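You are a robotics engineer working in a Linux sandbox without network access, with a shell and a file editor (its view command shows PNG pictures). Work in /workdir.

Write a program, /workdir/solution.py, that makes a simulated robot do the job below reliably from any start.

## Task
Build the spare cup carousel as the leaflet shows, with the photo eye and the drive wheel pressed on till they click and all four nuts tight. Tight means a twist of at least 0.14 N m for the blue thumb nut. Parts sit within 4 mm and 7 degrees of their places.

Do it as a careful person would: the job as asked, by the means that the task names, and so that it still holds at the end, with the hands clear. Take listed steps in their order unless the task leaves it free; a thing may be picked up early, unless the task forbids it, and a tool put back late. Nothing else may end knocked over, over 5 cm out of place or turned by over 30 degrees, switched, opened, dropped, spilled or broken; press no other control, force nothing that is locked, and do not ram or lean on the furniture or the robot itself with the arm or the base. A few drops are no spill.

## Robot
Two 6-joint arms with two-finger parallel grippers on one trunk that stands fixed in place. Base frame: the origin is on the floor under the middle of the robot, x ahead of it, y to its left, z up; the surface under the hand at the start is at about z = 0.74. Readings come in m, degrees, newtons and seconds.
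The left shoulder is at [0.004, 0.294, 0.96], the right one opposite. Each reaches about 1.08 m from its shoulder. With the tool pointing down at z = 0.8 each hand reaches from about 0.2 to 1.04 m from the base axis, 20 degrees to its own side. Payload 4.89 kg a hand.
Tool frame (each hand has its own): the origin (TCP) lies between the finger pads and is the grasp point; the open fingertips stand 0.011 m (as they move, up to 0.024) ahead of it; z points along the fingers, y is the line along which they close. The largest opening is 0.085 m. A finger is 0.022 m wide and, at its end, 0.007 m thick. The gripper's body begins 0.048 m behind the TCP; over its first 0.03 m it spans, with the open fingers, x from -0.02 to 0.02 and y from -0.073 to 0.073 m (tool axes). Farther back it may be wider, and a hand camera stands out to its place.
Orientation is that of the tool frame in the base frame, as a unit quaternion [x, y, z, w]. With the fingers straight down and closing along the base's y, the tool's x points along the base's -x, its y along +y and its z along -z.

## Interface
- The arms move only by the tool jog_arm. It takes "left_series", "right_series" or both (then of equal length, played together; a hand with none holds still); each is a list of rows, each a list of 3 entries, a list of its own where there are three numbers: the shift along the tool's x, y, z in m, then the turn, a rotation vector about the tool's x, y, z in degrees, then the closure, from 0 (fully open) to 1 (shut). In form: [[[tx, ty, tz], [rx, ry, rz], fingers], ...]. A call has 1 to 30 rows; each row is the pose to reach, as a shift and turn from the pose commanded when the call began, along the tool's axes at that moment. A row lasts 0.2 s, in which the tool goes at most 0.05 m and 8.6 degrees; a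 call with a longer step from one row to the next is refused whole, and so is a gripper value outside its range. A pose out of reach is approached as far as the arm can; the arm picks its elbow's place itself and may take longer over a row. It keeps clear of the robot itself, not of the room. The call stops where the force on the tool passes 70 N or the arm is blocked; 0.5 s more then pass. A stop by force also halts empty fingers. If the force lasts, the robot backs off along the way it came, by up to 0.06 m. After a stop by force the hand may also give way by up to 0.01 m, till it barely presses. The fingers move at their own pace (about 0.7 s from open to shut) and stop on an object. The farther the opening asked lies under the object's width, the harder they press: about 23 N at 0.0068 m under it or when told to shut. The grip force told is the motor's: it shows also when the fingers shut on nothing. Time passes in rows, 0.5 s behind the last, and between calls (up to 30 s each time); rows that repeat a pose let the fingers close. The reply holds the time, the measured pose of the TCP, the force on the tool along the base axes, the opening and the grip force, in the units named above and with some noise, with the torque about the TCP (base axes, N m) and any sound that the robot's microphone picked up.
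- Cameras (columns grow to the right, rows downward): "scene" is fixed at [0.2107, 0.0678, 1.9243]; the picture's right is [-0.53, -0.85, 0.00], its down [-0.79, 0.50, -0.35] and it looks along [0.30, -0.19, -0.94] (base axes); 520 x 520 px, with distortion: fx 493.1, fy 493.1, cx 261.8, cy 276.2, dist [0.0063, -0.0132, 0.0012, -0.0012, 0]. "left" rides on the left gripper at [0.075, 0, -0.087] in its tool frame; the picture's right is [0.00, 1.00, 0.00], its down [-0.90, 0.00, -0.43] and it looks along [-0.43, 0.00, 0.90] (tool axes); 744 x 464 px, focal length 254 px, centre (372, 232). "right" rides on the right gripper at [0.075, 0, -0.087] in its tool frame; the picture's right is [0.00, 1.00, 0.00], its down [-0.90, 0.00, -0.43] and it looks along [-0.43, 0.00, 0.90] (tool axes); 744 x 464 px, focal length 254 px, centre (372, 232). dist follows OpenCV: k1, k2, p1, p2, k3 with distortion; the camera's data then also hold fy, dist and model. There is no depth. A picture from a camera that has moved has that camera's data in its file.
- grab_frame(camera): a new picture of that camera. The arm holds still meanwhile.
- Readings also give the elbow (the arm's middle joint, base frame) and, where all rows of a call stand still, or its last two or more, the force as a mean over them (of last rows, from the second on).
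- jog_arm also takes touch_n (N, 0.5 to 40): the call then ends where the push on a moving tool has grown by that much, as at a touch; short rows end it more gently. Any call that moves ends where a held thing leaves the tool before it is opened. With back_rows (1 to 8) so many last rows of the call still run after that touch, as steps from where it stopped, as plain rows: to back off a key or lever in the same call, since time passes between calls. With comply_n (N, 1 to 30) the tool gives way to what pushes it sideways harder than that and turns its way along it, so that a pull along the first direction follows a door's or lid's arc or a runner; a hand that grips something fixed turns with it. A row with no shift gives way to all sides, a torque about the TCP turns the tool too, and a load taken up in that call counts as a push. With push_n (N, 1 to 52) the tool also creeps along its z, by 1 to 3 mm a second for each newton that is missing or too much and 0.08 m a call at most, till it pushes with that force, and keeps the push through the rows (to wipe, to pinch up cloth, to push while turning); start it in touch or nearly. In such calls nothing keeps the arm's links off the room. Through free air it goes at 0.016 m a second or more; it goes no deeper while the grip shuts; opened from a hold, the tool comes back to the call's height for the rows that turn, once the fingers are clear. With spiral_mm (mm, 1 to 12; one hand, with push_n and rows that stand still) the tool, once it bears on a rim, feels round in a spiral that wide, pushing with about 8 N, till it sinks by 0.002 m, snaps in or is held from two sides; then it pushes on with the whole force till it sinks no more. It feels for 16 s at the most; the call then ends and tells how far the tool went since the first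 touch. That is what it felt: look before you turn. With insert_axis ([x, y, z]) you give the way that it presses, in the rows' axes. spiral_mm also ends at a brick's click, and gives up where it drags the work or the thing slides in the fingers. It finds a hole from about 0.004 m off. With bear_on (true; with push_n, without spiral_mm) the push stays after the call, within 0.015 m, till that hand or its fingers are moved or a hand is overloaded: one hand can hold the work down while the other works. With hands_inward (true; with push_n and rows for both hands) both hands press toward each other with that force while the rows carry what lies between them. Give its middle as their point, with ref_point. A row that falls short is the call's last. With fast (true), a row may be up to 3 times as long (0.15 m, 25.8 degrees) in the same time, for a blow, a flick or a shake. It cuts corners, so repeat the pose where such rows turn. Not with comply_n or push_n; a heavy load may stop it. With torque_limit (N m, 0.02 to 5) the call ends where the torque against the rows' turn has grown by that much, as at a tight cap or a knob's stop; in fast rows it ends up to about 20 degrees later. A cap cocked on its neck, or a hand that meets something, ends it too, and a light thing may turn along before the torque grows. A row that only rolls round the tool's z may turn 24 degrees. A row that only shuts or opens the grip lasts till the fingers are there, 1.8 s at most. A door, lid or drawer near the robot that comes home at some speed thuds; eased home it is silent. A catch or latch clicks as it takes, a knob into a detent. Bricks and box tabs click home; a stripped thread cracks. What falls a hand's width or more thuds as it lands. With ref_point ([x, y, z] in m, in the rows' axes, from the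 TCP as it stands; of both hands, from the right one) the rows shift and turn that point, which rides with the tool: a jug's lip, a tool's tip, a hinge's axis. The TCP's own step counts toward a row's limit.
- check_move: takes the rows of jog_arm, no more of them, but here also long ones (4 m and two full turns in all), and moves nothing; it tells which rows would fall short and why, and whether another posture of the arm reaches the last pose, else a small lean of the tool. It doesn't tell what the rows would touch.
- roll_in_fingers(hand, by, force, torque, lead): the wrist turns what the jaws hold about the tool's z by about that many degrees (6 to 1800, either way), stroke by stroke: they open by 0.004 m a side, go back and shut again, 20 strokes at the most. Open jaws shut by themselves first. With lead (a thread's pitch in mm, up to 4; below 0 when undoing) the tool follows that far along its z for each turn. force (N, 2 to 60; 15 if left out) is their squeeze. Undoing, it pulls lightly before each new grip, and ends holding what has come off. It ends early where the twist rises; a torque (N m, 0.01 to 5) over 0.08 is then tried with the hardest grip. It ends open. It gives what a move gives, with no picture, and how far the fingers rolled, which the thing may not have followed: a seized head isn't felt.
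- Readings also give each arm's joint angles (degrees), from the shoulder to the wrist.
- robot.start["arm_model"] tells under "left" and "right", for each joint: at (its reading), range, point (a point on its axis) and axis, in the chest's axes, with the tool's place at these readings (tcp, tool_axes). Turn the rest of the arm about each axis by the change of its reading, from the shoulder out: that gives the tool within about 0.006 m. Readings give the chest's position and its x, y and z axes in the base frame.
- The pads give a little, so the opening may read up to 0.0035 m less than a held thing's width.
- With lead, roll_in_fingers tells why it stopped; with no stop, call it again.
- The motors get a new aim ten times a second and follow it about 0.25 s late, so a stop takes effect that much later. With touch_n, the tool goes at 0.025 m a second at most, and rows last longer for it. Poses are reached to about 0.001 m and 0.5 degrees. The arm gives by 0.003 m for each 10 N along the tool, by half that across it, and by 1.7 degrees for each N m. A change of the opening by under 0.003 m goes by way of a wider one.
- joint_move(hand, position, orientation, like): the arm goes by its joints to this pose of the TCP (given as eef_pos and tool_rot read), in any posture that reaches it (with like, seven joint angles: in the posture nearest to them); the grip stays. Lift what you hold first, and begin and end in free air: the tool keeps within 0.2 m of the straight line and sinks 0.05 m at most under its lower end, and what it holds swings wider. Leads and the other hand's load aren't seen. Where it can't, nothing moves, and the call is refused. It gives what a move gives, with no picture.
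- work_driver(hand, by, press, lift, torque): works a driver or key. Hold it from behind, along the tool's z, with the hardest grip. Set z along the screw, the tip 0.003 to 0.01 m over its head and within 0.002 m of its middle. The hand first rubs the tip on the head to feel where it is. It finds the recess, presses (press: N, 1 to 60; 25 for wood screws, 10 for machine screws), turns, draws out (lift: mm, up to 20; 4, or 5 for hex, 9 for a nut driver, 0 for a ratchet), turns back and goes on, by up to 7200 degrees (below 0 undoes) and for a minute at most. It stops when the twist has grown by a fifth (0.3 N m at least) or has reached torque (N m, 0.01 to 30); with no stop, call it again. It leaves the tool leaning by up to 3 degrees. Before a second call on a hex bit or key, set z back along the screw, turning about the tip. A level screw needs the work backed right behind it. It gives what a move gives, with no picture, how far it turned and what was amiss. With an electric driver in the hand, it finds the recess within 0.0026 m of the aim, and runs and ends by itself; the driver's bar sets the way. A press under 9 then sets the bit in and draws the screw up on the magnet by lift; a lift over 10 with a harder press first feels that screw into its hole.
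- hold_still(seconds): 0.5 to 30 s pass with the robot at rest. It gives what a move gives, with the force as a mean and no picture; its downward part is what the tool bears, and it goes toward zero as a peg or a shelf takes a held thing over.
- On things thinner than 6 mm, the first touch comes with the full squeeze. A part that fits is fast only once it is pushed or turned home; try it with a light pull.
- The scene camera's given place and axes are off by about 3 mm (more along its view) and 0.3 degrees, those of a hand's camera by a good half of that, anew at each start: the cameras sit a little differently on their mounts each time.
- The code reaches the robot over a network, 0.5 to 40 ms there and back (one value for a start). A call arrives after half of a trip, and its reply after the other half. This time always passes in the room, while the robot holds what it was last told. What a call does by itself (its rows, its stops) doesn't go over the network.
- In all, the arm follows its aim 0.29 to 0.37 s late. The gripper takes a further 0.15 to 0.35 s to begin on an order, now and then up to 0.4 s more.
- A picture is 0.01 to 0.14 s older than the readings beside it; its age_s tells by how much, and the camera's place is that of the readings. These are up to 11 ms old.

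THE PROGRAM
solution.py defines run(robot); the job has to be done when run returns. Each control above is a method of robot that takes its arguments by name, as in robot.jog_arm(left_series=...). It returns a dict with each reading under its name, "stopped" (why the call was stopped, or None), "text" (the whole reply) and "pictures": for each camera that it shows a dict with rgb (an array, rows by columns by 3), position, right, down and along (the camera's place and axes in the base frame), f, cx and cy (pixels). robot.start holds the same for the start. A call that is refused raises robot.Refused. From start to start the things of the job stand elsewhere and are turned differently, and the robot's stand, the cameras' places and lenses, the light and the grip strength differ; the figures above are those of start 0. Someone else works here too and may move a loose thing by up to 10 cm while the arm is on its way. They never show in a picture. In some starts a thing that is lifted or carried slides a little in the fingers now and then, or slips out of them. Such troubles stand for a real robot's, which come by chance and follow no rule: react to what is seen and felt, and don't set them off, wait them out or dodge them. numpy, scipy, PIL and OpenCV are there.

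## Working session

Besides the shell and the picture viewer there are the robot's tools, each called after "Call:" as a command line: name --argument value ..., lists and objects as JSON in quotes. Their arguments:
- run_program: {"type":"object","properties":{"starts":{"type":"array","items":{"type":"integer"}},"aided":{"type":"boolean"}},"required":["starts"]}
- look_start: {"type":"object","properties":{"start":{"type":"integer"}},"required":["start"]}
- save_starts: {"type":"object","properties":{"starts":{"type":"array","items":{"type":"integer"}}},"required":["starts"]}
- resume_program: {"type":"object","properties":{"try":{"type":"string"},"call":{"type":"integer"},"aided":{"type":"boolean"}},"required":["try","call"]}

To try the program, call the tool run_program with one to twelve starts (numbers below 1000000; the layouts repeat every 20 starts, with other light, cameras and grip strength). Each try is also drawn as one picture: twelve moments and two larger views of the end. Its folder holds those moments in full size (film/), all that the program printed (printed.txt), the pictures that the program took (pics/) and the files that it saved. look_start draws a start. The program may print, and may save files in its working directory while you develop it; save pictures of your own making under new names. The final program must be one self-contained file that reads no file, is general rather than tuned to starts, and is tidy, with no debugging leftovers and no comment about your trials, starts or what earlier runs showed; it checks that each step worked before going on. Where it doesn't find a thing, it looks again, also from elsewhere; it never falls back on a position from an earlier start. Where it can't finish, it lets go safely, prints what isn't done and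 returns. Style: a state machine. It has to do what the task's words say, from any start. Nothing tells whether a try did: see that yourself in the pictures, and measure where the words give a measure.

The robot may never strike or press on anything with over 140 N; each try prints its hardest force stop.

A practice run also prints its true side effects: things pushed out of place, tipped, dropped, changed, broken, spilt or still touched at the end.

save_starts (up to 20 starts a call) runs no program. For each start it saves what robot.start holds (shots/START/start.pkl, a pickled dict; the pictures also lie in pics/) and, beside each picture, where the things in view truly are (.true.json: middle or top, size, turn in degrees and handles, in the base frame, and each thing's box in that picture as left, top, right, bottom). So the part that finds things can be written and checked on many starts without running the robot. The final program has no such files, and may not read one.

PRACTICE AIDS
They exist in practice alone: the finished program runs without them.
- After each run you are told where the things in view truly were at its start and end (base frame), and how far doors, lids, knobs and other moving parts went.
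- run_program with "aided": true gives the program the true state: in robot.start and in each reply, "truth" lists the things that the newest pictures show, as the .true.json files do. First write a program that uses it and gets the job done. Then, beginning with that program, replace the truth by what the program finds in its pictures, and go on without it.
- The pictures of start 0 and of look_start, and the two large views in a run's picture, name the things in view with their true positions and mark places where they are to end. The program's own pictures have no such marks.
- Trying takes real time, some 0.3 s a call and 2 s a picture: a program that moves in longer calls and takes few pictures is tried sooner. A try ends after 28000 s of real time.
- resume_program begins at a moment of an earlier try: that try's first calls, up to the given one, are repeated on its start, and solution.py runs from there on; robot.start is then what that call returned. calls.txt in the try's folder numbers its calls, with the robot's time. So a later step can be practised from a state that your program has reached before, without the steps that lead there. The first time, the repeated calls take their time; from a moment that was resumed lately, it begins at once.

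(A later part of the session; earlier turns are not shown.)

```bash
cd /workdir; cat src/e_find.py
```

```text
# ---------------------------------------------------------------- finding things

def bench_gains(view, base, known):
    """Gains that give the bench its proper colour and brightness."""
    xs, ys = (np.arange(low + 0.02, high - 0.02, 0.006) for low, high in BENCH_SPAN)
    grid = np.stack(np.broadcast_arrays(xs[:, None], ys[None, :], BENCH_Z), -1)
    colours, seen = view.lookup(view.raw, base @ grid)
    colours = colours[seen & (np.hypot(grid[..., 0], grid[..., 1]) > PLATE_R)].astype(float)
    colours = colours[(colours[:, 1] > 70) & (colours[:, 1] < 250)]
    if known is None:
        greenness = colours[:, 1] / (colours[:, 0] + colours[:, 2] + 1)
        low, high = np.percentile(greenness, [55, 85])
        return BENCH_COLOUR / np.median(colours[(greenness >= low) & (greenness <= high)], 0)
    shares = unit(colours * known)
    bench = colours[np.linalg.norm(shares - unit(BENCH_COLOUR), axis=1) < 0.03]
    return BENCH_COLOUR / np.median(bench, 0) if len(bench) > 400 else known


def colour_masks(view):
    smooth = cv2.GaussianBlur(view.rgb, (0, 0), 0.7)
    hue, saturation, value = cv2.split(cv2.cvtColor(smooth / 255, cv2.COLOR_RGB2HSV))
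    chroma = saturation * value * 255
    masks = {"yellow": (hue > 34) & (hue < 72) & (saturation > 0.40) & (chroma > 20),
             "red": ((hue < 30) | (hue > 335)) & (saturation > 0.25) & (chroma > 28),
             "blue": (hue > 195) & (hue < 250) & (saturation > 0.27) & (chroma > 20),
             "teal": (hue > 135) & (hue < 180) & (saturation > 0.2) & (chroma > 14)}
    return {name: mask & view.free for name, mask in masks.items()}


def blobs(mask):
    """The hulls of the mask's patches."""
    closed = cv2.morphologyEx(mask.astype(np.uint8), cv2.MORPH_CLOSE, np.ones((3, 3)))
    contours = cv2.findContours(closed, cv2.RETR_EXTERNAL, cv2.CHAIN_APPROX_SIMPLE)[0]
    return [cv2.convexHull(contour)[:, 0] for contour in contours if cv2.contourArea(contour) > 16]


def footprint(view, hull, z):
    """The middle, the short and long side, and the long side's heading of a patch at height z."""
    points = view.ground(hull, z)[:, :2].astype(np.float32)
    middle, sides, angle = cv2.minAreaRect(points * 1000)
    return at_height(np.array(middle) / 1000, z), min(sides) / 1000, max(sides) / 1000, \
        angle + 90 * (sides[1] > sides[0])


def motor_end(view, pose):
    """The motor's pose turned so that the shaft is at its proper end; None if that can't be told."""
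    def greyness(x):
        patch = box_corners(x + np.linspace(-0.003, 0.003, 5), np.linspace(-0.005, 0.005, 7), (MOTOR_H + 0.001,))
        colours = view.lookup(view.rgb, pose @ patch)[0]
        return float(np.mean((colours[:, 0] + 5) / (colours[:, 1] + 5)))

    lead = greyness(SHAFT_AT + 0.002) - greyness(-SHAFT_AT - 0.002) + greyness(0.025) - greyness(-0.025)
    if abs(lead) < 0.03:
        return None
    return Pose.flat(pose.p, pose.yaw + 180 * (lead < 0))


def fit_small(views, kind, guesses):
    """A small part near one of the guesses, or None."""
    shifts = box_corners(*[np.arange(-7.0, 8.0) * views[0].pixel_size(guesses[0].p)] * 2, (0.0,))
    guess = likeliest(views, kind.outline, guesses, shifts)
    turnable = kind.period > 0 or 45 < guess.lean < 135
    pose, share = fit_flat(views, kind.outline, guess, turnable, reaches=(3, 2, 1.5), least=5)
    if kind is MOTOR and share > 0.45:
        pose = motor_end(views[0], pose)
    return Thing(kind, pose, views[0].pixel_size(pose.p), share) if pose and share > 0.45 else None


def top_shows(view, thing):
    """How well a picture bears out which end is the top: a roller's ball glitters, and the eye's lens is black."""
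    if thing.kind is ROLLER:
        ball = box_corners((0.0,), np.linspace(-0.006, 0.006, 9), np.linspace(0.031, 0.037, 5))
        return view.lookup(view.channel("grey"), thing.pose @ ball)[0].std()
    slope = unit(view.camera.p - thing.middle) @ thing.pose.R[:, 2]
    circles = np.array([0.001, 0.007])[:, None, None] * heading(np.arange(12) * 30.0) + UP * EYE.height * (slope > 0)
    middle, rim = view.sample("red", view.project(thing.pose @ circles)).mean(1)
    return slope ** 3 * np.sign(0.22 * rim - middle)


def fit_tumbled(views, kind, foot):
    """A small part that stands, lies on its side or is upside down near this point of the surface, or None."""
    if kind not in TUMBLERS:
        return fit_small(views, kind, [Pose.flat(foot, yaw) for yaw in np.arange(0.0, kind.period / 2 or 1.0, 4.0)])
    body = 0.009 if kind is NUT else kind.core
    lying = [kind.resting(foot + (kind.height / 2 - body) * heading(yaw), yaw, 90.0) for yaw in np.arange(0.0, 360, 12)]
    postures = [[Pose(foot)], lying] + [[kind.resting(foot, 0.0, 180.0)]] * (kind is NUT)
    things = [fit_small(views, kind, guesses) for guesses in postures]
    thing = max(filter(None, things), key=lambda thing: thing.share, default=None)
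    if not thing or kind is NUT or (kind is ROLLER and not thing.lean):
        return thing
    flipped = fit_small(views, kind, [thing.pose @ Pose(UP * 2 * body, turn("y", 180.0))])
    return max(filter(None, (thing, flipped)), key=lambda end: sum(top_shows(view, end) for view in views))


def fit_askew(views, masks, kind, foot):
    """A small part in any posture, placed where the rays through the middles of its patches meet; or None."""
    hulls, rays = [], []
    for view, mask in zip(views, masks):
        patches, pixel = blobs(mask), view.project(foot + UP * kind.core).tolist()
        if not patches:
            return None
        hulls.append(max(patches, key=lambda hull: cv2.pointPolygonTest(hull, pixel, True)))
        moments = cv2.moments(hulls[-1])
        rays.append(unit(view.ground(np.array([moments["m10"], moments["m01"]]) / moments["m00"], 0.0) - view.camera.p))
    eyes = np.array([view.camera.p for view in views])[..., None]
    across = np.array([np.eye(3) - np.outer(ray, ray) for ray in rays])
    core = np.linalg.solve(across.sum(0), (across @ eyes).sum(0))
    if np.abs(across @ (core - eyes)).max() > 0.006:
        return None
    core, prints = core.ravel(), [footprint(view, hull, core[2, 0]) for view, hull in zip(views, hulls)]
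    yaw = bearing_of(sum((long - short) * heading(2 * angle) for _, short, long, angle in prints)) / 2
    lean, height = (90.0, kind.width / 2) if kind is ROLLER else (0.0, kind.core)
    foot = at_height(core, max(core[2] - height, foot[2]))
    return Thing(kind, kind.resting(foot, yaw, lean), views[0].pixel_size(core), askew=True)


def spot_small(view, masks, floor_seen, upset):
    """The small parts in a picture; floor_seen tells the height that one rests at.

    The upset kinds may have fallen.  Where no outline fits a patch of theirs, it is given as askew.
    """
    found = []
    for kind in SMALL_KINDS:
        size, tumbles = 0.039 if kind is BEARING else kind.width, kind in upset
        for hull in blobs(masks[kind.colour]):
            floor = floor_seen(view, (hull.min(0) + hull.max(0)) / 2, kind.core)
            if floor is None:
                continue
            centre, short, long, angle = footprint(view, hull, floor + kind.core)
            slant = apart(centre, view.camera.p) / (view.camera.p[2] - centre[2])
            slack = 0.02 * slant * (kind is MOTOR) + 0.008 * tumbles
            least = 0.3 * size if kind is ROLLER else 0.75 * size - 0.005 * tumbles
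            if (slant > 1.6 or not least < short < 1.3 * size + slack
                    or not 0.75 * size < long < 2.5 * kind.radius + slant * kind.height + 0.012 * tumbles):
                continue
            guess = Pose.flat(at_height(centre, floor), angle * (kind is MOTOR))
            if tumbles:
                thing = fit_tumbled([view], kind, guess.p) or Thing(kind, guess, view.pixel_size(centre), askew=True)
                found.append(replace(thing, doubtful=True))
            else:
                found.append(fit_small([view], kind, [guess]))
    return list(filter(None, found))


def neutral_image(view):
    """1 where the picture is grey or white, 0 where it is as green as the bench."""
    red, green, blue = cv2.split(cv2.GaussianBlur(view.rgb, (0, 0), 1.0))
    return np.clip(1.2 - 12 * (np.abs(green - (red + blue) / 2) + 0.5 * np.abs(red - blue)) / (green + 20), 0, 1)


def best_disc(view, base, image, z, bands, step):
    """Where round bands (inner radius, outer radius, weight) of an image add up best."""
    xs = np.arange(base.p[0] - 0.4, base.p[0] + 0.6, step)
    ys = np.arange(base.p[1] - 0.8, base.p[1] + 0.8, step)
    laid, seen = view.from_above(image, xs, ys, z)
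    half = int(max(outer for _, outer, _ in bands) / step) + 1
    radii = np.hypot(*np.mgrid[-half:half + 1, -half:half + 1]) * step
    score = np.zeros_like(laid)
    for inner, outer, weight in bands:
        kernel = ((radii >= inner) & (radii < outer)).astype(np.float32)
        kernel /= kernel.sum()
        cover = cv2.filter2D(seen.astype(np.float32), -1, kernel)
        mean = cv2.filter2D(laid * seen, -1, kernel) / np.maximum(cover, 1e-3)
        score += np.where(cover > 0.5, weight * mean, -9)
    i, j = np.unravel_index(score.argmax(), score.shape)
    return np.array([xs[i], ys[j], z]), float(score[i, j])


def darkest_turn(views, pose, points):
    """The pose, turned about its z so that it lays the points on the darkest pixels."""
    poses, totals = [pose @ Pose.flat(np.zeros(3), yaw) for yaw in np.arange(360.0)], 0.0
    for view in views:
        grey, seen = view.lookup(view.channel("grey"), np.stack([turned @ points for turned in poses]))
        totals += ((grey - grey[seen].sum() / max(seen.sum(), 1)) * seen).sum(1)
    return poses[totals.argmin()]


def fit_ring(view, centre):
    pose, _ = fit_flat([view], lambda eye: ring_outline(eye)[:2], Pose.flat(centre), reaches=(6, 3), least=5)
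    guess = darkest_turn([view], pose, HOLE_SPOTS)
    pose, share = fit_flat([view], ring_outline, guess, True, reaches=(3, 2, 1.5), least=4)
    return Thing(RING, pose, view.pixel_size(pose.p), share) if share > 0.5 else None


def spot_ring(view, base):
    bright = np.clip((view.channel("grey") - 70) / 30, 0, 1)
    bands = ((0, 0.016, -0.6), (0.028, 0.054, 1.0), (0.066, 0.075, -0.6))
    centre, score = best_disc(view, base, neutral_image(view) * bright, BENCH_Z + RING_H, bands, 0.002)
    return fit_ring(view, at_height(centre, BENCH_Z)) if score > 0.3 else None


def fit_deck(view, guess, sweep, nuts=0):
    """The deck near the guess and turned from it by sweep at the most, or None."""
    pose, _ = fit_flat([view], deck_circles, guess, reaches=(8, 4, 2), least=6)
    pose = likeliest([view], partial(deck_marks, nuts=nuts),
                     [Pose.flat(pose.p, guess.yaw + yaw) for yaw in np.arange(-sweep, sweep, 0.5)])
    pose, share = fit_flat([view], partial(deck_outline, nuts=nuts), pose, True, reaches=(2.5, 1.5), least=6)
    return Thing(DECK, pose, view.pixel_size(pose.p), share) if share > 0.4 else None


def fit_loose_deck(view, centre):
    """The deck near the centre, its turn told by its dark rail, or None."""
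    guess = darkest_turn([view], Pose(centre), RAIL_SPOTS)
    pose, _ = fit_flat([view], deck_circles, guess, reaches=(8, 4, 2), least=6)
    return fit_deck(view, darkest_turn([view], pose, RAIL_SPOTS), 3.0)


def spot_deck(view, base):
    grey = view.channel("grey")
    image = neutral_image(view) * np.clip((grey - 45) / 25, 0, 1) * np.clip((190 - grey) / 25, 0, 1)
    plate = base @ (PLATE_R * heading(np.arange(0.0, 360, 10)) + UP * PLATE_Z)
    image = image * ~view.hull_mask(view.project(plate))
    bands = ((0.03, 0.105, 1.0), (0.105, 0.134, 0.3), (0.142, 0.16, -0.8))
    centre, score = best_disc(view, base, image.astype(np.float32), BENCH_Z + DECK_H, bands, 0.004)
    if score < 0.6:
        return None
    return fit_loose_deck(view, at_height(centre, BENCH_Z))


def spot_fallen(view, base, kind, blank):
    """Roughly where the deck or the ring lies, if it may rest on other parts; the blank pixels are left out."""
    dimmest, span, bands = {DECK: (75, 30, ((0.03, 0.11, 1.0), (0.145, 0.16, -0.8))),
                            RING: (110, 70, ((0, 0.014, -0.6), (0.028, 0.05, 1.4), (0.068, 0.078, -0.8)))}[kind]
    image = neutral_image(view) * np.clip((view.channel("grey") - dimmest) / span, 0, 1) * ~blank
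    centre, score = max((best_disc(view, base, image, BENCH_Z + height, bands, 0.004) for height in (0.02, 0.04, 0.06)),
                        key=lambda found: found[1])
    return Thing(kind, Pose(centre - UP * DECK_H), view.pixel_size(centre), askew=True) if score > 0.5 else None


def fit_free(views, kind, guess, play):
    """The deck or the ring near the guess, free to shift and to slope by about play mm and degrees; or None."""
    def pose_of(values):
        return guess @ Pose(values[:3] / 1000, Rotation.from_rotvec(values[3:], degrees=True).as_matrix())

    fit = fit_outline(views, kind.outline, pose_of, np.zeros(6), [play] * 6, (4, 3, 2, 1.5), least=5)
    return Thing(kind, pose_of(fit.values), views[0].pixel_size(guess.p), fit.share) if fit.share > 0.4 else None


def fit_fallen(views, kind, foot):
    """The deck or the ring however it slopes: its hub tells where it is, and its rim how it slopes."""
    if kind is DECK:
        top, spots = UP * BOSS_H, RAIL_SPOTS
        hub = [arc(NO_SHIFT, BOSS_R, 30, "grey", 0), arc(NO_SHIFT, BORE_R, 20, "grey", -1)]
        rim = [arc(UP * DECK_H - top, radius, 60, "grey", 0) for radius in (DECK_R, RAIL_R[0])]
    else:
        top, spots = UP * RING_H, HOLE_SPOTS
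        hub, rim = [arc(NO_SHIFT, RING_R[0], 36, "pale", -1)], [arc(NO_SHIFT, RING_R[1], 60, "pale", 1)]
    poses = [Pose(at_height(foot, BENCH_Z + height) + top) for height in np.arange(0.0, 0.09, 0.003)]
    pose = likeliest(views, lambda eye: hub, poses, box_corners(*[np.arange(-0.03, 0.03, 0.0015)] * 2, (0.0,)))
    for step, count in ((3.0, 11), (1.0, 4)):
        slopes = Rotation.from_rotvec(step * box_corners(*[np.arange(-count, count + 1)] * 2, (0,)), degrees=True)
        pose = likeliest(views, lambda eye: hub + rim, [Pose(pose.p, slope @ pose.R) for slope in slopes.as_matrix()],
                         box_corners(*[(-0.001, 0, 0.001)] * 2, (-0.003, 0, 0.003)))
    pose = darkest_turn(views, pose @ Pose(-top), spots)
    pose = likeliest(views, kind.outline, [pose @ Pose.flat(np.zeros(3), yaw) for yaw in np.arange(-5, 5, 0.5)])
    return fit_free(views, kind, pose, 5.0)


def slid(pose, sweep):
    """The poses of a pane that is slid along its arc, by sweep at the most."""
    return [pose.swung(PANE_AXIS, turn("z", angle)) for angle in np.arange(-sweep, sweep, 0.4)]


def fit_pane(view, guess, sweep, least):
    """Lays an arc on a pane's top edge and slides it along till the ends fit too."""
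    pose, _ = fit_flat([view], pane_top, guess, reaches=(5, 3, 2), least=5)
    pose = likeliest([view], pane_outline, slid(pose, sweep))
    pose, share = fit_flat([view], pane_outline, pose, True, reaches=(2, 1.5), least=5)
    return Thing(PANE, pose, view.pixel_size(pose.p + UP * PANE_H), share) if share > least else None


def spot_panes(view, base, blank):
    """The panes that stand on the bench, by their pale top edges; the blank pixels are left out."""
    step, yaws = 0.0015, np.arange(0.0, 360.0, 6.0)
    xs, ys = (centre + np.arange(low, high, step) for centre, (low, high) in zip(base.p, BENCH_SPAN))
    pale, seen = view.from_above(view.channel("pale") * ~blank, xs, ys, RACK_Z + PANE_H)
    ridges = cv2.morphologyEx(pale, cv2.MORPH_TOPHAT, cv2.getStructuringElement(cv2.MORPH_ELLIPSE, (5, 5)))
    ridges = np.clip(ridges / 20, 0, 1) * seen
    half = int(0.065 / step)
    scores = []
    for yaw in yaws:
        kernel = np.zeros((2 * half + 1, 2 * half + 1), np.float32)
        for across, weight in ((0.0, 1.0), (-0.006, -0.5), (0.006, -0.5)):
            cells = np.round((PANE_LINE + [across, 0, 0]) @ turn("z", yaw).T / step).astype(int) + half
            kernel[cells[:, 0], cells[:, 1]] = weight / len(cells)
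        scores.append(cv2.filter2D(ridges, -1, kernel, borderType=cv2.BORDER_CONSTANT))
    best, turned = np.max(scores, 0), np.argmax(scores, 0)
    found = []
    for _ in range(4 * PANE.count):
        i, j = np.unravel_index(best.argmax(), best.shape)
        if best[i, j] < 0.45:
            break
        best[np.hypot((xs - xs[i])[:, None], (ys - ys[j])[None, :]) < 0.025] = 0
        pane = fit_pane(view, Pose.flat([xs[i], ys[j], RACK_Z], yaws[turned[i, j]]), 20.0, 0.6)
        if pane and all(apart(pane.pose @ PANE_AXIS, other.pose @ PANE_AXIS) > 0.015 for other in found):
            found.append(pane)
    return found


def spot_leaflet(views, base):
    """The leaflet's pose (the middle of its lower edge, x behind it, z up along it) and its score."""
    slope = np.array([np.sin(np.radians(LEAFLET_LEAN)), 0, np.cos(np.radians(LEAFLET_LEAN))])
    across = np.linspace(-1, 1, 15)[:, None] * [0, LEAFLET_HALF_W - 0.006, 0]
    sides = np.array([[0, -1, 0], [0, 1, 0]])[:, None]
    rising = np.linspace(0.01, 0.12, 6)[:, None] * slope
    paper = np.vstack([across + 0.005 * slope, *(rising + sides * (LEAFLET_HALF_W - 0.005))])
    bench = np.vstack([across - [0.008, 0, 0], *(rising + sides * (LEAFLET_HALF_W + 0.012))])
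    origins = base @ box_corners(np.arange(0.16, 0.36, 0.004), np.arange(-0.25, 0.25, 0.006), (BENCH_Z,))
    images = [(np.clip((view.channel("pale") - 120) / 50, 0, 1), neutral_image(view)) for view in views]
    best = (None, 0.0)
    for yaw in base.yaw + np.arange(-18.0, 18.1, 3.0):
        score = 0.0
        for view, pair in zip(views, images):
            on, off = (view.lookup(image, origins[:, None] + points @ turn("z", yaw).T)
                       for image, points in zip(pair, (paper, bench)))
            score = score + ((on[0] - off[0]) * on[1] * off[1]).mean(1)
        if score.max() > best[1]:
            best = (Pose(origins[score.argmax()], turn("z", yaw) @ turn("y", LEAFLET_LEAN)), float(score.max()))
    return best


def refit(view, thing):
    """A large part near where it was last seen, or None."""
    if thing.kind is PANE:
        return fit_pane(view, thing.pose, 3.0, 0.3)
    if thing.pose.p[2] > BENCH_Z + 0.003:
        return fit_free([view], thing.kind, thing.pose, 0.2)
    if thing.kind is DECK:
        return fit_loose_deck(view, thing.pose.p)
    return fit_ring(view, thing.pose.p)


def fit_held(view, load):
    """A held part's pose in the tool's frame, and the share of its outline that fits.

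    The height of a small part in the fingers doesn't show well, so it is taken to be as it was gripped.
    """
    kind, held, pad = load.kind, view.tool @ load.pose, view.tool @ [0.0, 0.0, 0.015]
    outline, reaches = kind.outline, (6, 3, 1.5)

    def pose_of(values):
        swing = Rotation.from_rotvec(view.tool.R @ values[3:], degrees=True).as_matrix()
        return Pose(pad + values[:3] + swing @ (held.p - pad), swing @ held.R)

    if kind is DECK:
        held = (fit_deck(view, held, 12.0) or Thing(kind, held)).pose
    if kind is PANE:
        outline, reaches = whole_pane, (2.5, 2, 1.5)
        held = likeliest([view], pane_top, [held.shifted(held.R[:, 0] * x) for x in np.arange(-0.002, 0.002, 0.0004)])
        held = likeliest([view], pane_outline, slid(held, 3.0))
        swings = box_corners(np.arange(-2.0, 2.1, 0.25), np.arange(-3.0, 3.1, 0.5), (0.0,))
        held = likeliest([view], outline, [pose_of(np.array([0, 0, 0, *swing])) for swing in swings])
    turnable = 2.0 if kind.period else 0.02
    spread = [0.003, 0.003, 0.00003, 0.02, 0.02, turnable] if kind.colour else [0.003, 0.003, 0.002, 2.0, 3.0, turnable]
    fit = fit_outline([view], outline, pose_of, np.zeros(6), spread, reaches, least=5)
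    return view.tool.inverse() @ pose_of(fit.values), fit.share
```

```bash
cd /workdir; cat src/g_arm.py src/h_plan.py
```

```text
# ---------------------------------------------------------------- the arms

FULL_OPENING = 0.085
ROLL_LIMIT = 166.0

# Ways from one spot to another: how far they go aside, at what share of the way they get there,
# and whether the wrist turns early (1), midway (0) or late (-1).
DETOURS = [(0.0, 0.0, 0)] + [(aside, inset, early) for aside in (0.0, 0.04, -0.04, 0.08, -0.08, 0.14, -0.14, 0.2, -0.2)
                             for inset in (0.33, 0.08) for early in (0, 1, -1)]


@lru_cache(maxsize=8)
def hand_spheres(opening):
    """Spheres (x, y, z, radius in the tool's axes) that cover the gripper and its camera."""
    half, tip = opening / 2, tip_reach(opening)
    spheres = [(0, 0, -0.088, 0.040), (0, 0, -0.125, 0.043), (0, 0, -0.16, 0.044), (0, 0, -0.20, 0.046),
               (0, 0, -0.242, 0.055), (0.080, 0, -0.099, 0.023), (0.055, 0, -0.116, 0.02),
               (-0.036, 0, -0.096, 0.023), (-0.036, 0, -0.116, 0.023)]
    for side in (-1, 1):
        for x in (-1, 0, 1):
            spheres += [(x * 0.0075, side * (half + 0.0037), tip - 0.004, 0.004),
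                        (x * 0.007, side * (half + 0.0045), tip - 0.012, 0.005),
                        (x * 0.006, side * (half + 0.006), tip - 0.022, 0.0065),
                        (x * 0.005, side * (half + 0.008), tip - 0.033, 0.009)]
        for x in (-1, 1):
            spheres += [(x * 0.006, side * (half + 0.015), tip - 0.048, 0.014),
                        (x * 0.006, side * (0.036 + 0.5 * half), -0.05, 0.015),
                        (x * 0.006, side * (0.042 + 0.35 * half), -0.072, 0.016)]
    return np.array(spheres)


class Linkage:
    """Where an arm's wrist and forearm are for a pose of its tool."""

    def __init__(self, model, chest):
        points = chest @ model["point"]
        axes = np.array(model["axis"]) @ chest.R.T
        side, tcp = axes[1], chest @ model["tcp"]
        self.root = at_height(points[0], points[1][2])
        self.offset = (points[6] - points[0]) @ side
        self.upper = np.linalg.norm(np.cross(points[3] - points[1], side))
        self.fore = np.linalg.norm(np.cross(points[4] - points[3], side))
        self.wrist = abs((points[6] - points[4]) @ axes[5])
        self.hand = abs((tcp - points[5]) @ chest.R @ np.array(model["tool_axes"])[2])

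    def solve(self, tool):
        """The reach to spare, the last joint's angle, and spheres that cover wrist and forearm."""
        along = tool.R[:, 2]
        centre = tool.p - self.hand * along
        radial = max(apart(centre, self.root), 0.2)
        swing = bearing_of(centre - self.root) - np.degrees(np.arcsin(self.offset / radial))
        side = heading(swing + 90.0)
        ahead = unit(np.cross(along, side))
        roll = np.degrees(np.arctan2(np.cross(tool.R[:, 0], ahead) @ -along, -ahead @ tool.R[:, 0]))
        inner = centre - self.wrist * ahead
        end = inner - self.offset * side
        span = np.linalg.norm(end - self.root)
        spare = min(self.upper + self.fore - 0.008 - span, span - 0.16)
        chord = (end - self.root) / span
        bend = np.arccos(np.clip((self.fore ** 2 + span ** 2 - self.upper ** 2) / (2 * self.fore * span), -1, 1))
        to_elbow = -np.cos(bend) * chord + np.sin(bend) * np.cross(chord, side)
        centres = [inner, (inner + end) / 2] + [end + to_elbow * s for s in (0, 0.06, 0.12, 0.2, 0.28)]
        return spare, roll, np.column_stack([centres, np.full(len(centres), 0.052)])

    def free_yaw(self, tool):
        """The tool's yaw, counted so that the last joint never passes its stop between two poses."""
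        roll = self.solve(tool)[1]
        return wrap(tool_yaw(tool) - roll) + roll


class Arm:
    """One arm with its gripper and its camera.  Its load is a Thing posed in the tool's frame."""

    def __init__(self, link, name):
        self.link = link
        self.name = name
        start = link.reply
        chest = Pose(np.array(start["chest position"]), np.array(start["chest axes"]).T)
        self.linkage = Linkage(start["arm_model"][name], chest)
        self.closure = float(np.clip(1 - self.opening / FULL_OPENING, 0, 1))
        self.park = tool_pose([0.40, np.sign(self.linkage.root[1]) * 0.52, 1.05])
        self.mount = np.zeros(7)
        self.gains = None
        self.base = None
        self.load = None

    def reading(self, what):
        return self.link.reply[f"{self.name}_{what}"]

    @property
    def tool(self):
        return Pose(np.array(self.reading("eef_pos")), Rotation.from_quat(self.reading("tool_rot")).as_matrix())

    @property
    def opening(self):
        return self.reading("grip_width")

    @property
    def force(self):
        return np.array(self.reading("ft_force"))

    @property
    def held(self):
        """The load, posed in the base frame."""
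        return self.load and Thing(self.load.kind, self.tool @ self.load.pose)

    def grips(self, load):
        return abs(self.opening - load.kind.span(load.pose.inverse())) < 0.003

    def view_of(self, reply):
        return View(reply["pictures"][self.name], self.tool, self.opening, self.mount)

    def take_picture(self):
        return self.view_of(self.link.call("grab_frame", camera=self.name))

    def reaches(self, tool, slack=0.0):
        spare, roll, _ = self.linkage.solve(tool)
        return spare >= -slack and abs(roll) <= ROLL_LIMIT + 500 * max(slack, 0)

    def within_reach(self, tool):
        """The pose, drawn toward the shoulder as far as it has to be."""
        inward = unit(at_height(self.linkage.root - tool.p, 0.0))
        for _ in range(40):
            if self.linkage.solve(tool)[0] >= 0:
                break
            tool = tool.shifted(0.005 * inward)
        return tool

    def bodies(self, tool, opening, load=None):
        """What may run into something, as rows of x, y, z, round radius and flat radius."""
        spheres = np.vstack([moved(hand_spheres(opening), tool), self.linkage.solve(tool)[2]])
        bodies = np.column_stack([spheres, np.zeros(len(spheres))])
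        return np.vstack([bodies, Thing(load.kind, tool @ load.pose).bodies()]) if load else bodies

    def play(self, poses, **options):
        """Moves the tool through the poses, one a row; gives the reason if it was stopped."""
        while poses:
            here, rows = self.tool.inverse(), []
            for pose in poses[:30]:
                step = here @ pose
                rotation = Rotation.from_matrix(step.R).as_rotvec(degrees=True)
                if np.linalg.norm(rotation) > 160 and rows:
                    break
                rows.append([step.p.tolist(), rotation.tolist(), self.closure])
            poses = poses[len(rows):]
            stopped = self.link.call("jog_arm", **{f"{self.name}_series": rows}, **options)["stopped"]
            if self.load and not self.grips(self.load):
                raise Failure(f"the {self.load.kind.name} slipped out of the fingers")
            if stopped:
                return stopped
        return None

    def line(self, start, goal, step):
        """Poses on the straight way from start to goal, turning the way the wrist allows."""
        first, last = (np.array([self.linkage.free_yaw(end), tool_tilt(end), tool_bank(end)]) for end in (start, goal))
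        count = int(max(np.linalg.norm(goal.p - start.p) / step, np.linalg.norm(last - first) / 7.0)) + 1
        shares = np.arange(1, count) / count
        return [tool_pose(start.p + s * (goal.p - start.p), *(first + s * (last - first))) for s in shares] + [goal]

    def move(self, goal, step=0.02, rest=0, **options):
        return self.play(self.line(self.tool, goal, step) + [goal] * rest, **options)

    def settle(self, goal, tolerance):
        """Takes out what is left of the way to the goal."""
        for _ in range(2):
            if np.linalg.norm(goal.p - self.tool.p) < tolerance and angle_between(self.tool, goal) < 0.4:
                break
            if self.move(goal, 0.005, rest=1):
                raise Failure(f"the {self.name} hand was stopped")

    def tracks(self, start, goal, step):
        """Ways from start to goal as seen from above, the straight one first."""
        span = goal.p - start.p
        for aside, inset, early in DETOURS:
            shift = aside * heading(bearing_of(span) + 90)
            corners = [Pose(start.p + share * span + shift, pose.R) for share, pose in
                       ((inset, goal if early > 0 else start), (1 - inset, start if early < 0 else goal))]
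            stations = [start] + corners * (inset > 0) + [goal]
            yield [start] + [pose for a, b in zip(stations, stations[1:]) for pose in self.line(a, b, step)]

    def over_ground(self, track, load, bench, obstacles):
        """The track at the least heights at which it is clear; None if these are out of reach."""
        points = np.array([pose.p for pose in track])
        yaws = np.array([tool_yaw(pose) for pose in track])
        strides = np.linalg.norm(np.diff(points[:, :2], axis=0), axis=1) + np.abs(wrap(np.diff(yaws))) / 1000
        gone = np.cumsum([0, *strides])
        care = np.clip(np.minimum(gone, gone[-1] - gone) / 0.04, 0, 1)
        kind, opening = (load.kind, load.kind.span(load.pose.inverse())) if load else (None, self.opening)
        beside, beneath = (0.008, np.clip(kind.height - kind.gap + 0.003, 0.012, 0.025)) if kind else (0.016, 0.016)
        lifts = np.array([bench.lift_needed(self.bodies(pose, opening, load), obstacles, margin, beneath)
                          for pose, margin in zip(track, np.interp(care, [0, 1], [-0.003, beside]))])
        heights = points[:, 2] + (lifts if kind else np.maximum(lifts, 0))
        heights = grey_closing(maximum_filter1d(heights, 3), 7, mode="nearest")
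        for end in (0, -1):
            near = np.abs(gone - gone[end]) < 0.03
            heights[near] = np.maximum(heights[near], points[end, 2])
        way = [Pose(at_height(pose.p, height), pose.R) for pose, height in zip(track, heights)]
        return way if all(self.reaches(pose, 0.006) for pose in way) else None

    def can_carry(self, load, start, goal, bench, obstacles):
        return any(self.over_ground(track, load, bench, obstacles) for track in self.tracks(start, goal, 0.015))

    def toil(self, way, bench, obstacles):
        """The time that a way takes, counted for more where the load would fall far or on an edge."""
        if not self.load:
            return len(way)
        feet = np.array([pose @ self.load.pose.p for pose in way])
        to_edges = np.abs(np.linalg.norm(feet[:, None, :2] - obstacles[:, :2], axis=2) - obstacles[:, 3]).min(1)
        to_edges = np.minimum(to_edges, [bench.inset(foot) - 0.03 for foot in feet]) - self.load.kind.radius
        return np.sum(1 + ((feet[:, 2] - BENCH_Z) / 0.04) ** 2 + 8 * np.clip(1.25 - to_edges / 0.012, 0, 1))

    def route(self, goal, bench):
        """The way to the goal.  A load is kept low, and is taken round things rather than over them."""
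        start, obstacles = self.tool, bench.obstacles()
        step = 0.015 if self.load else 0.03
        if not self.load and apart(start.p, goal.p) > 0.03:
            obstacles = np.vstack([obstacles, moved(round_shape(5.0, BENCH_Z + ROLLER.height), bench.base)])
        best, least = None, np.inf
        for track in self.tracks(start, goal, step):
            promising = len(track) * (1.5 if self.load else 1) < least
            way = promising and self.over_ground(track, self.load, bench, obstacles)
            if way:
                way = [start] + way[:1] + way + way[-1:] + [goal]
                way = [pose for a, b in zip(way, way[1:]) for pose in self.line(a, b, 1.4 * step)]
                toil = self.toil(way, bench, obstacles)
                if toil < least:
                    best, least = way, toil
            if best and (not self.load or apart(start.p, goal.p) < 0.05):
                break
        if not best:
            raise Failure(f"the {self.name} arm has no clear way")
        return best

    def travel(self, goal, bench):
        stopped = self.play(self.route(goal, bench))
        if stopped:
            raise Failure(f"the {self.name} arm was stopped on its way: {stopped}")

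    def vantage(self, tool, bench):
        """The pose, raised till it is clear of everything and drawn in till it is within reach."""
        for _ in range(3):
            tool = self.within_reach(tool)
            lift = bench.lift_needed(self.bodies(tool, self.opening), bench.obstacles(), 0.002, 0.01)
            tool = tool.raised(max(lift, 0))
        return tool

    def set_opening(self, opening):
        self.closure = float(np.clip(1 - opening / FULL_OPENING, 0, 1))
        return self.play([self.tool] * 2)

    def stroke(self, tips, force, bench):
        """Sets the shut fingertips on something and draws them along, pressing; tips are their poses."""
        tools = [pose.raised(tip_reach(0.0)) for pose in tips]
        self.set_opening(0.0)
        self.travel(tools[0].raised(0.03), bench)
        self.move(tools[0].raised(-0.004), 0.003, touch_n=3)
        self.push_down(force)
        self.play([tool.raised(self.tool.p[2] - tools[0].p[2]) for tool in tools], push_n=force)
        self.move(self.tool.raised(0.006), 0.001)
        self.move(self.within_reach(self.tool.raised(0.055)), 0.01)

    def push_down(self, force, spiral=None):
        """Presses straight down with the force, if asked feeling for a hole within spiral mm."""
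        options = {"push_n": force}
        if spiral:
            options.update(spiral_mm=spiral, insert_axis=(-UP @ self.tool.R).tolist())
        return self.play([self.tool] * (3 if spiral else 10), **options)


class Link:
    """The robot's controls, with its latest reply."""

    def __init__(self, robot):
        self.robot = robot
        self.reply = robot.start
        self.clicked = False

    def call(self, control, **arguments):
        try:
            reply = getattr(self.robot, control)(**arguments)
        except self.robot.Refused as refusal:
            raise Failure(f"{control} was refused: {refusal}") from refusal
        self.reply = {**self.reply, **reply}
        heard = [line for line in reply["text"].splitlines() if line.startswith("heard")]
        self.clicked |= any("snap" in line or "click" in line for line in heard)
        return reply


# ---------------------------------------------------------------- choosing a grip

TILTS = (0.0, 12.0, -12.0, 24.0, -24.0, 36.0, -36.0)

# An arm takes a part from the pose source to the pose target; grip is the tool's pose on the part.
Move = namedtuple("Move", "cost arm grip source target")


def grip_cost(bench, obstacles, arm, kind, pose, grip):
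    """How awkward a grip on a part that has this pose is; infinite if it can't be taken."""
    tool = pose @ grip
    if (abs(tool_bank(tool)) > 3 and kind in SMALL_KINDS) or tool.R[2, 2] > -0.69:
        return np.inf
    if not (arm.reaches(tool) and arm.reaches(tool.raised(kind.hover), -0.012 * (kind is PANE))):
        return np.inf
    bodies = arm.bodies(tool, kind.opening(grip))
    tall = obstacles[obstacles[:, 2] > (bodies[:, 2] - bodies[:, 3]).min() - 0.0005]
    room = bench.clearance(bodies, tall) if len(tall) else 0.05
    if room < 0.001:
        return np.inf
    spare, roll, _ = arm.linkage.solve(tool)
    return 0.008 / min(room, 0.03) + (roll / 200) ** 2 + 0.5 * (spare < 0.015)


def best_turn(bench, obstacles, arm, kind, pose, grip):
    """The least cost of gripping a part that has this pose, and the like pose that it goes with."""
    return min(((grip_cost(bench, obstacles, arm, kind, turned, grip), turned) for turned in kind.turns(pose)),
               key=lambda option: option[0])


def plan_move(bench, arms, thing, target, tilts=TILTS):
    """The best way for one of the arms to take a thing to the target; None if there is none."""
    kind, obstacles = thing.kind, bench.obstacles(without=thing)
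    leans = thing.lean, Thing(kind, target).lean
    best = Move(np.inf, None, None, None, None)
    for tilt in tilts if leans[0] == leans[1] else (0.0,):
        for order, arm in enumerate(arms):
            for yaw in kind.yaws:
                for slant in {np.mean(leans), -np.mean(leans)}:
                    grip = kind.grip(yaw, slant + tilt)
                    cost = abs(tilt) / 10 + 0.7 * order + 3.0 * (kind.span(grip) > kind.width)
                    if cost < best.cost:
                        pick_cost, source = best_turn(bench, obstacles, arm, kind, thing.pose, grip)
                        cost += pick_cost
                    if cost < best.cost:
                        place_cost, turned = best_turn(bench, obstacles, arm, kind, target, grip)
                        cost += place_cost
                    if cost < best.cost and arm.can_carry(Thing(kind, grip.inverse()), source @ grip, turned @ grip,
                                                          bench, obstacles):
                        best = Move(cost, arm, grip, source, turned)
    return best if best.arm else None
```

```bash
cd /workdir; cat tools/hooks.py; cat /tmp/m.py; cat /tmp/e5.py; cat tools/dbuild.sh; cat /tmp/t6.py
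```

```text
# ================================================================ DEV HOOKS
import pickle, io, base64, time as _time
_T0 = _time.time(); WALL = 2000
_LOG = open('log.txt', 'w')
_N = [CALL0 if 'CALL0' in globals() else 0]
def log(*a):
    print(*[np.round(x, 4) if isinstance(x, np.ndarray) else (round(x, 4) if isinstance(x, float) else x) for x in a], file=_LOG); _LOG.flush()
def mm(x): return np.round(np.asarray(x, float) * 1000, 1)
_call = Link.call
def _logged(self, control, **k):
    try:
        r = _call(self, control, **k)
    except Failure as f:
        log('REFUSED', control, str(f)[:300]); raise
    _N[0] += 1
    h = k.get('hand') or k.get('camera') or ('left' if 'left_series' in k else 'right')
    o = {a: b for a, b in k.items() if not a.endswith('series') and a not in ('hand', 'camera')}
    if control != 'grab_frame':
        rows = k.get(h + '_series', [])
        R = self.reply
        extra = [l for l in r['text'].split('\n') if not l.startswith(('left_', 'right_', 'time_s', 'chest')) and 'joints allow a turn' not in l]
        log(f"  #{_N[0]} {R['time_s']:.0f}s {control[:4]} {h[0]} n{len(rows)} {o or ''} p{mm(R[h+'_eef_pos'])} F{np.round(R[h+'_ft_force'],1)} T{np.round(R[h+'_ft_torque'],2)} w{R[h+'_grip_width']*1000:.1f} g{R[h+'_gripper_force']:.0f}", ' | '.join(extra).replace('the force on the tool changed by as much as was asked; the commanded pose now lies on the row\'s line, as far along as the tool got','TOUCH')[:500])
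    self.last_n = _N[0]
    return r
Link.call = _logged
def save_view(v, name, arm):
    ok, b = cv2.imencode('.png', v.raw)
    held = arm.load and (arm.load.kind.name, arm.load.pose.p, arm.load.pose.R)
    pickle.dump(dict(png=b, given=(v.given.p, v.given.R), f=v.given_f, centre=v.centre, tool=(v.tool.p, v.tool.R), opening=v.opening,
                     mount=arm.mount, held=held, base=arm.base and (arm.base.p, arm.base.R), **({'gains': arm.gains} if arm.gains is not None else {})), open(name + '.pkl', 'wb'))
_pic = Arm.take_picture
def _pic2(self):
    v = _pic(self); save_view(v, f'v{_N[0]:03d}', self); log(f'  #{_N[0]} PIC {self.name}'); return v
Arm.take_picture = _pic2
class _P(pickle.Pickler):
    def persistent_id(self, o):
        if isinstance(o, Link): return 'LINK'
        if isinstance(o, (Kind, type)) or type(o).__name__ == 'Place':
            for n, v in globals().items():
                if v is o: return n
            if type(o).__name__ == 'Place' and any(p is o for p in PLACES): return ('PLACE', [p is o for p in PLACES].index(True))
        return None
def dump_state(job, tag):
    f = io.BytesIO(); _P(f).dump({**job.__dict__, 'views': []}); open(f'state_{_N[0]:03d}_{tag}.bin', 'wb').write(f.getvalue())
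def load_state(robot, blob):
    link = Link(robot)
    class U(pickle.Unpickler):
        def persistent_load(self, n):
            return link if n == 'LINK' else PLACES[n[1]] if isinstance(n, tuple) else globals()[n]
    job = Job.__new__(Job); job.__dict__.update(U(io.BytesIO(base64.b64decode(blob))).load())
    return job

import traceback
def rv(R): return Rotation.from_matrix(R).as_rotvec(degrees=True).round(1)
_fh = fit_held
def fit_held(view, load):
    pose, share = _fh(view, load); extra = []
    if load.kind.colour:
        def ih(x): return Pose(x[:3], Rotation.from_rotvec(x[3:], degrees=True).as_matrix()) @ load.pose
        f = fit_outline([view], load.kind.outline, lambda x: view.tool @ ih(x), np.zeros(6), [0.004, 0.002, 0.004, 0.5, 3.0, 1.0 if load.kind.period else 0.02], reaches=(6, 3, 1.5), least=5)
        extra = ['free', mm(ih(f.values).p - load.pose.p), f.values[3:].round(1), round(f.share, 2)]
    log('held', mm(pose.p - load.pose.p), rv(pose.R @ load.pose.R.T), round(share, 2), *extra); return pose, share
fit_held.__name__ = 'fit_held'
_fd = fit_deck
def fit_deck(view, guess, sweep, nuts=0):
    t = _fd(view, guess, sweep, nuts); log('deck', *((mm(t.pose.p - guess.p), 'yaw', round(t.pose.yaw, 1), round(t.share, 2)) if t else ('NONE',))); return t
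_fm = fit_mount
def fit_mount(views, base):
    r = _fm(views, base); log('cal', mm(r[0]), mm(r[1].p), round(r[1].yaw, 2), round(r[2], 2)); return r
_ff = fit_flat
import sys as _sys
def fit_flat(views, outline, guess, *a, **k):
    r = _ff(views, outline, guess, *a, **k)
    if _sys._getframe(1).f_code.co_name in ('check', 'locate'): log('seen', mm(r[0].p - guess.p), round(wrap(r[0].yaw - guess.yaw), 1), round(r[1], 2))
    return r
_lower = Job.lower
def _lower2(self):
    r = _lower(self); log('touch', mm(self.arm.held.pose.p - self.target().p), rv(self.arm.held.pose.R @ self.target().R.T)); return r
Job.lower = _lower2
def drive(job, state, stop=lambda job, state: False):
    """Job.run with logging."""
    for name in [n for n, f in vars(Job).items() if callable(f) and not n.startswith('_') and f.__code__.co_argcount == 1 and n not in ('target', 'above_seat', 'calibrate', 'lower', 'deck_play')]:
        def wrapped(self, _f=getattr(Job, name), _n=name):
            if _n in ('choose', 'recover', 'finish') or (_n == 'aim' and not self.tries and self.goal.on_deck): dump_state(self, _n)
            log('--', _n, self.todo[0].kind.name if self.todo else '', len(PLACES) - len(self.todo), *(['wall', round(_time.time()) % 100000] if _n in ('locate', 'choose', 'finish') else []))
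            if stop(self, _n): return None
            if _time.time() - _T0 > WALL and _n == 'choose': print('WALL'); return None
            if _n in ('release', 'try_again') and self.arm.load: log('above', mm(self.above_seat()))
            try: r = _f(self)
            except Failure as f: log('FAIL', str(f)[:200]); raise
            if _n == 'choose' and r and r.__name__ == 'approach':
                m = self.move; log('plan', m.arm.name, 'tilt', round(tool_tilt(m.source @ m.grip)), 'cost', round(m.cost, 2), 'from', mm(m.source.p), 'lean', round(m.source.lean), 'FINAL' if self.goal is self.place else 'STOPOVER ' + str(mm(m.target.p)))
            if _n == 'survey':
                log('leaflet', mm(self.bench.leaflet.p - self.bench.base.p), round(self.bench.leaflet.yaw))
                for t in self.bench.loose: log('    ', t.kind.name, mm(t.pose.p), round(t.pose.yaw), mm(t.blur), round(t.share, 2))
            if _n == 'inspect' and r: log('lies', mm(self.thing.middle), self.thing.lean, 'ASKEW' * self.thing.askew, round(bearing_of(self.thing.pose.R[:, 2])), round(self.thing.share, 2), self.thing in self.bench.loose)
            if _n in ('survey', 'search'): log('missing', [k.name for k in self.bench.missing()], [(t.kind.name, mm(t.pose.p), t.lean) for t in self.bench.loose if t.lean])
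            return r
        wrapped.__name__ = name; setattr(Job, name, wrapped)
    try: job.run(getattr(job, state))
    except Exception: log(traceback.format_exc()); print('CRASH', traceback.format_exc()[-300:])
def begin(robot):
    return (load_state(robot, STATE), STATE_TAG) if 'STATE' in globals() else (Job(robot), 'locate')
def run(robot):
    job,state=begin(robot); drive(job,state)
def run(robot):
    job,state=begin(robot); rng=np.random.default_rng(abs(int(robot.start['left_ft_force'][0]*10+robot.start['right_ft_force'][2]*100+robot.start['left_eef_pos'][0]*1e5)))
    done={}; _carry=Job.carry
    job.todo=[PLACES[i] for i in (3,4,6,7,8,9)]; ROLLER.count=6
    def carry(self):
        k=self.goal.kind; arm=self.arm
        if done.get(k,0)>=(2 if k in (ROLLER,MOTOR) else 1) or self.goal is not self.place: return _carry(self)
        done[k]=done.get(k,0)+1
        way=arm.route(self.tool_over_seat(self.goal.standoff),self.bench)
        near=[i for i,p in enumerate(way) if apart((p@arm.load.pose).p,self.bench.base.p)<0.172]; n=rng.choice(near[:max(3,len(near)*2//3)])+1
        arm.play(way[:n]); load=arm.load; log('DROP',k.name,mm(arm.held.pose.p),'r',mm(apart(arm.held.pose.p,self.bench.base.p)))
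        arm.load=None; arm.set_opening(arm.opening+0.008); arm.load=load; arm.set_opening(0.0)
        log('REGRIPPED'); return _carry(self)
    Job.carry=carry
    drive(job,state,lambda j,s:s=='choose' and not j.todo)
#!/bin/bash
# dbuild.sh main.py [state.bin]   -> dev build with hooks
cd /workdir; cat src/[a-y]_*.py > solution.py
if [ -n "$2" ]; then python3 - "$2" >> solution.py <<'P'
import sys,base64,re
print("\nSTATE=%r\nCALL0=%d\nSTATE_TAG=%r"%(base64.b64encode(open(sys.argv[1],'rb').read()).decode(),int(re.search(r'state_(\d+)',sys.argv[1]).group(1)),re.search(r'state_\d+_(\w+)',sys.argv[1]).group(1)))
P
fi
cat tools/hooks.py "$1" >> solution.py; python3 -m py_compile solution.py && wc -l solution.py
exec(open('/workdir/tools/mock.py').read())
for n in map(int,sys.argv[1:]):
    r,j=make(n,len(sys.argv)<4); t0=time.time(); j.run(j.choose)
    z=np.array([x[1:] for x in j.z])
    print(n,' '.join(j.out),f'| rows {r.rows} calls {r.calls} {time.time()-t0:.0f}s route {max(j.rt):.1f}s leaf {j.leafscore:.2f} rollerz {z[:6,1].mean()*1000:.0f}',flush=True)
```

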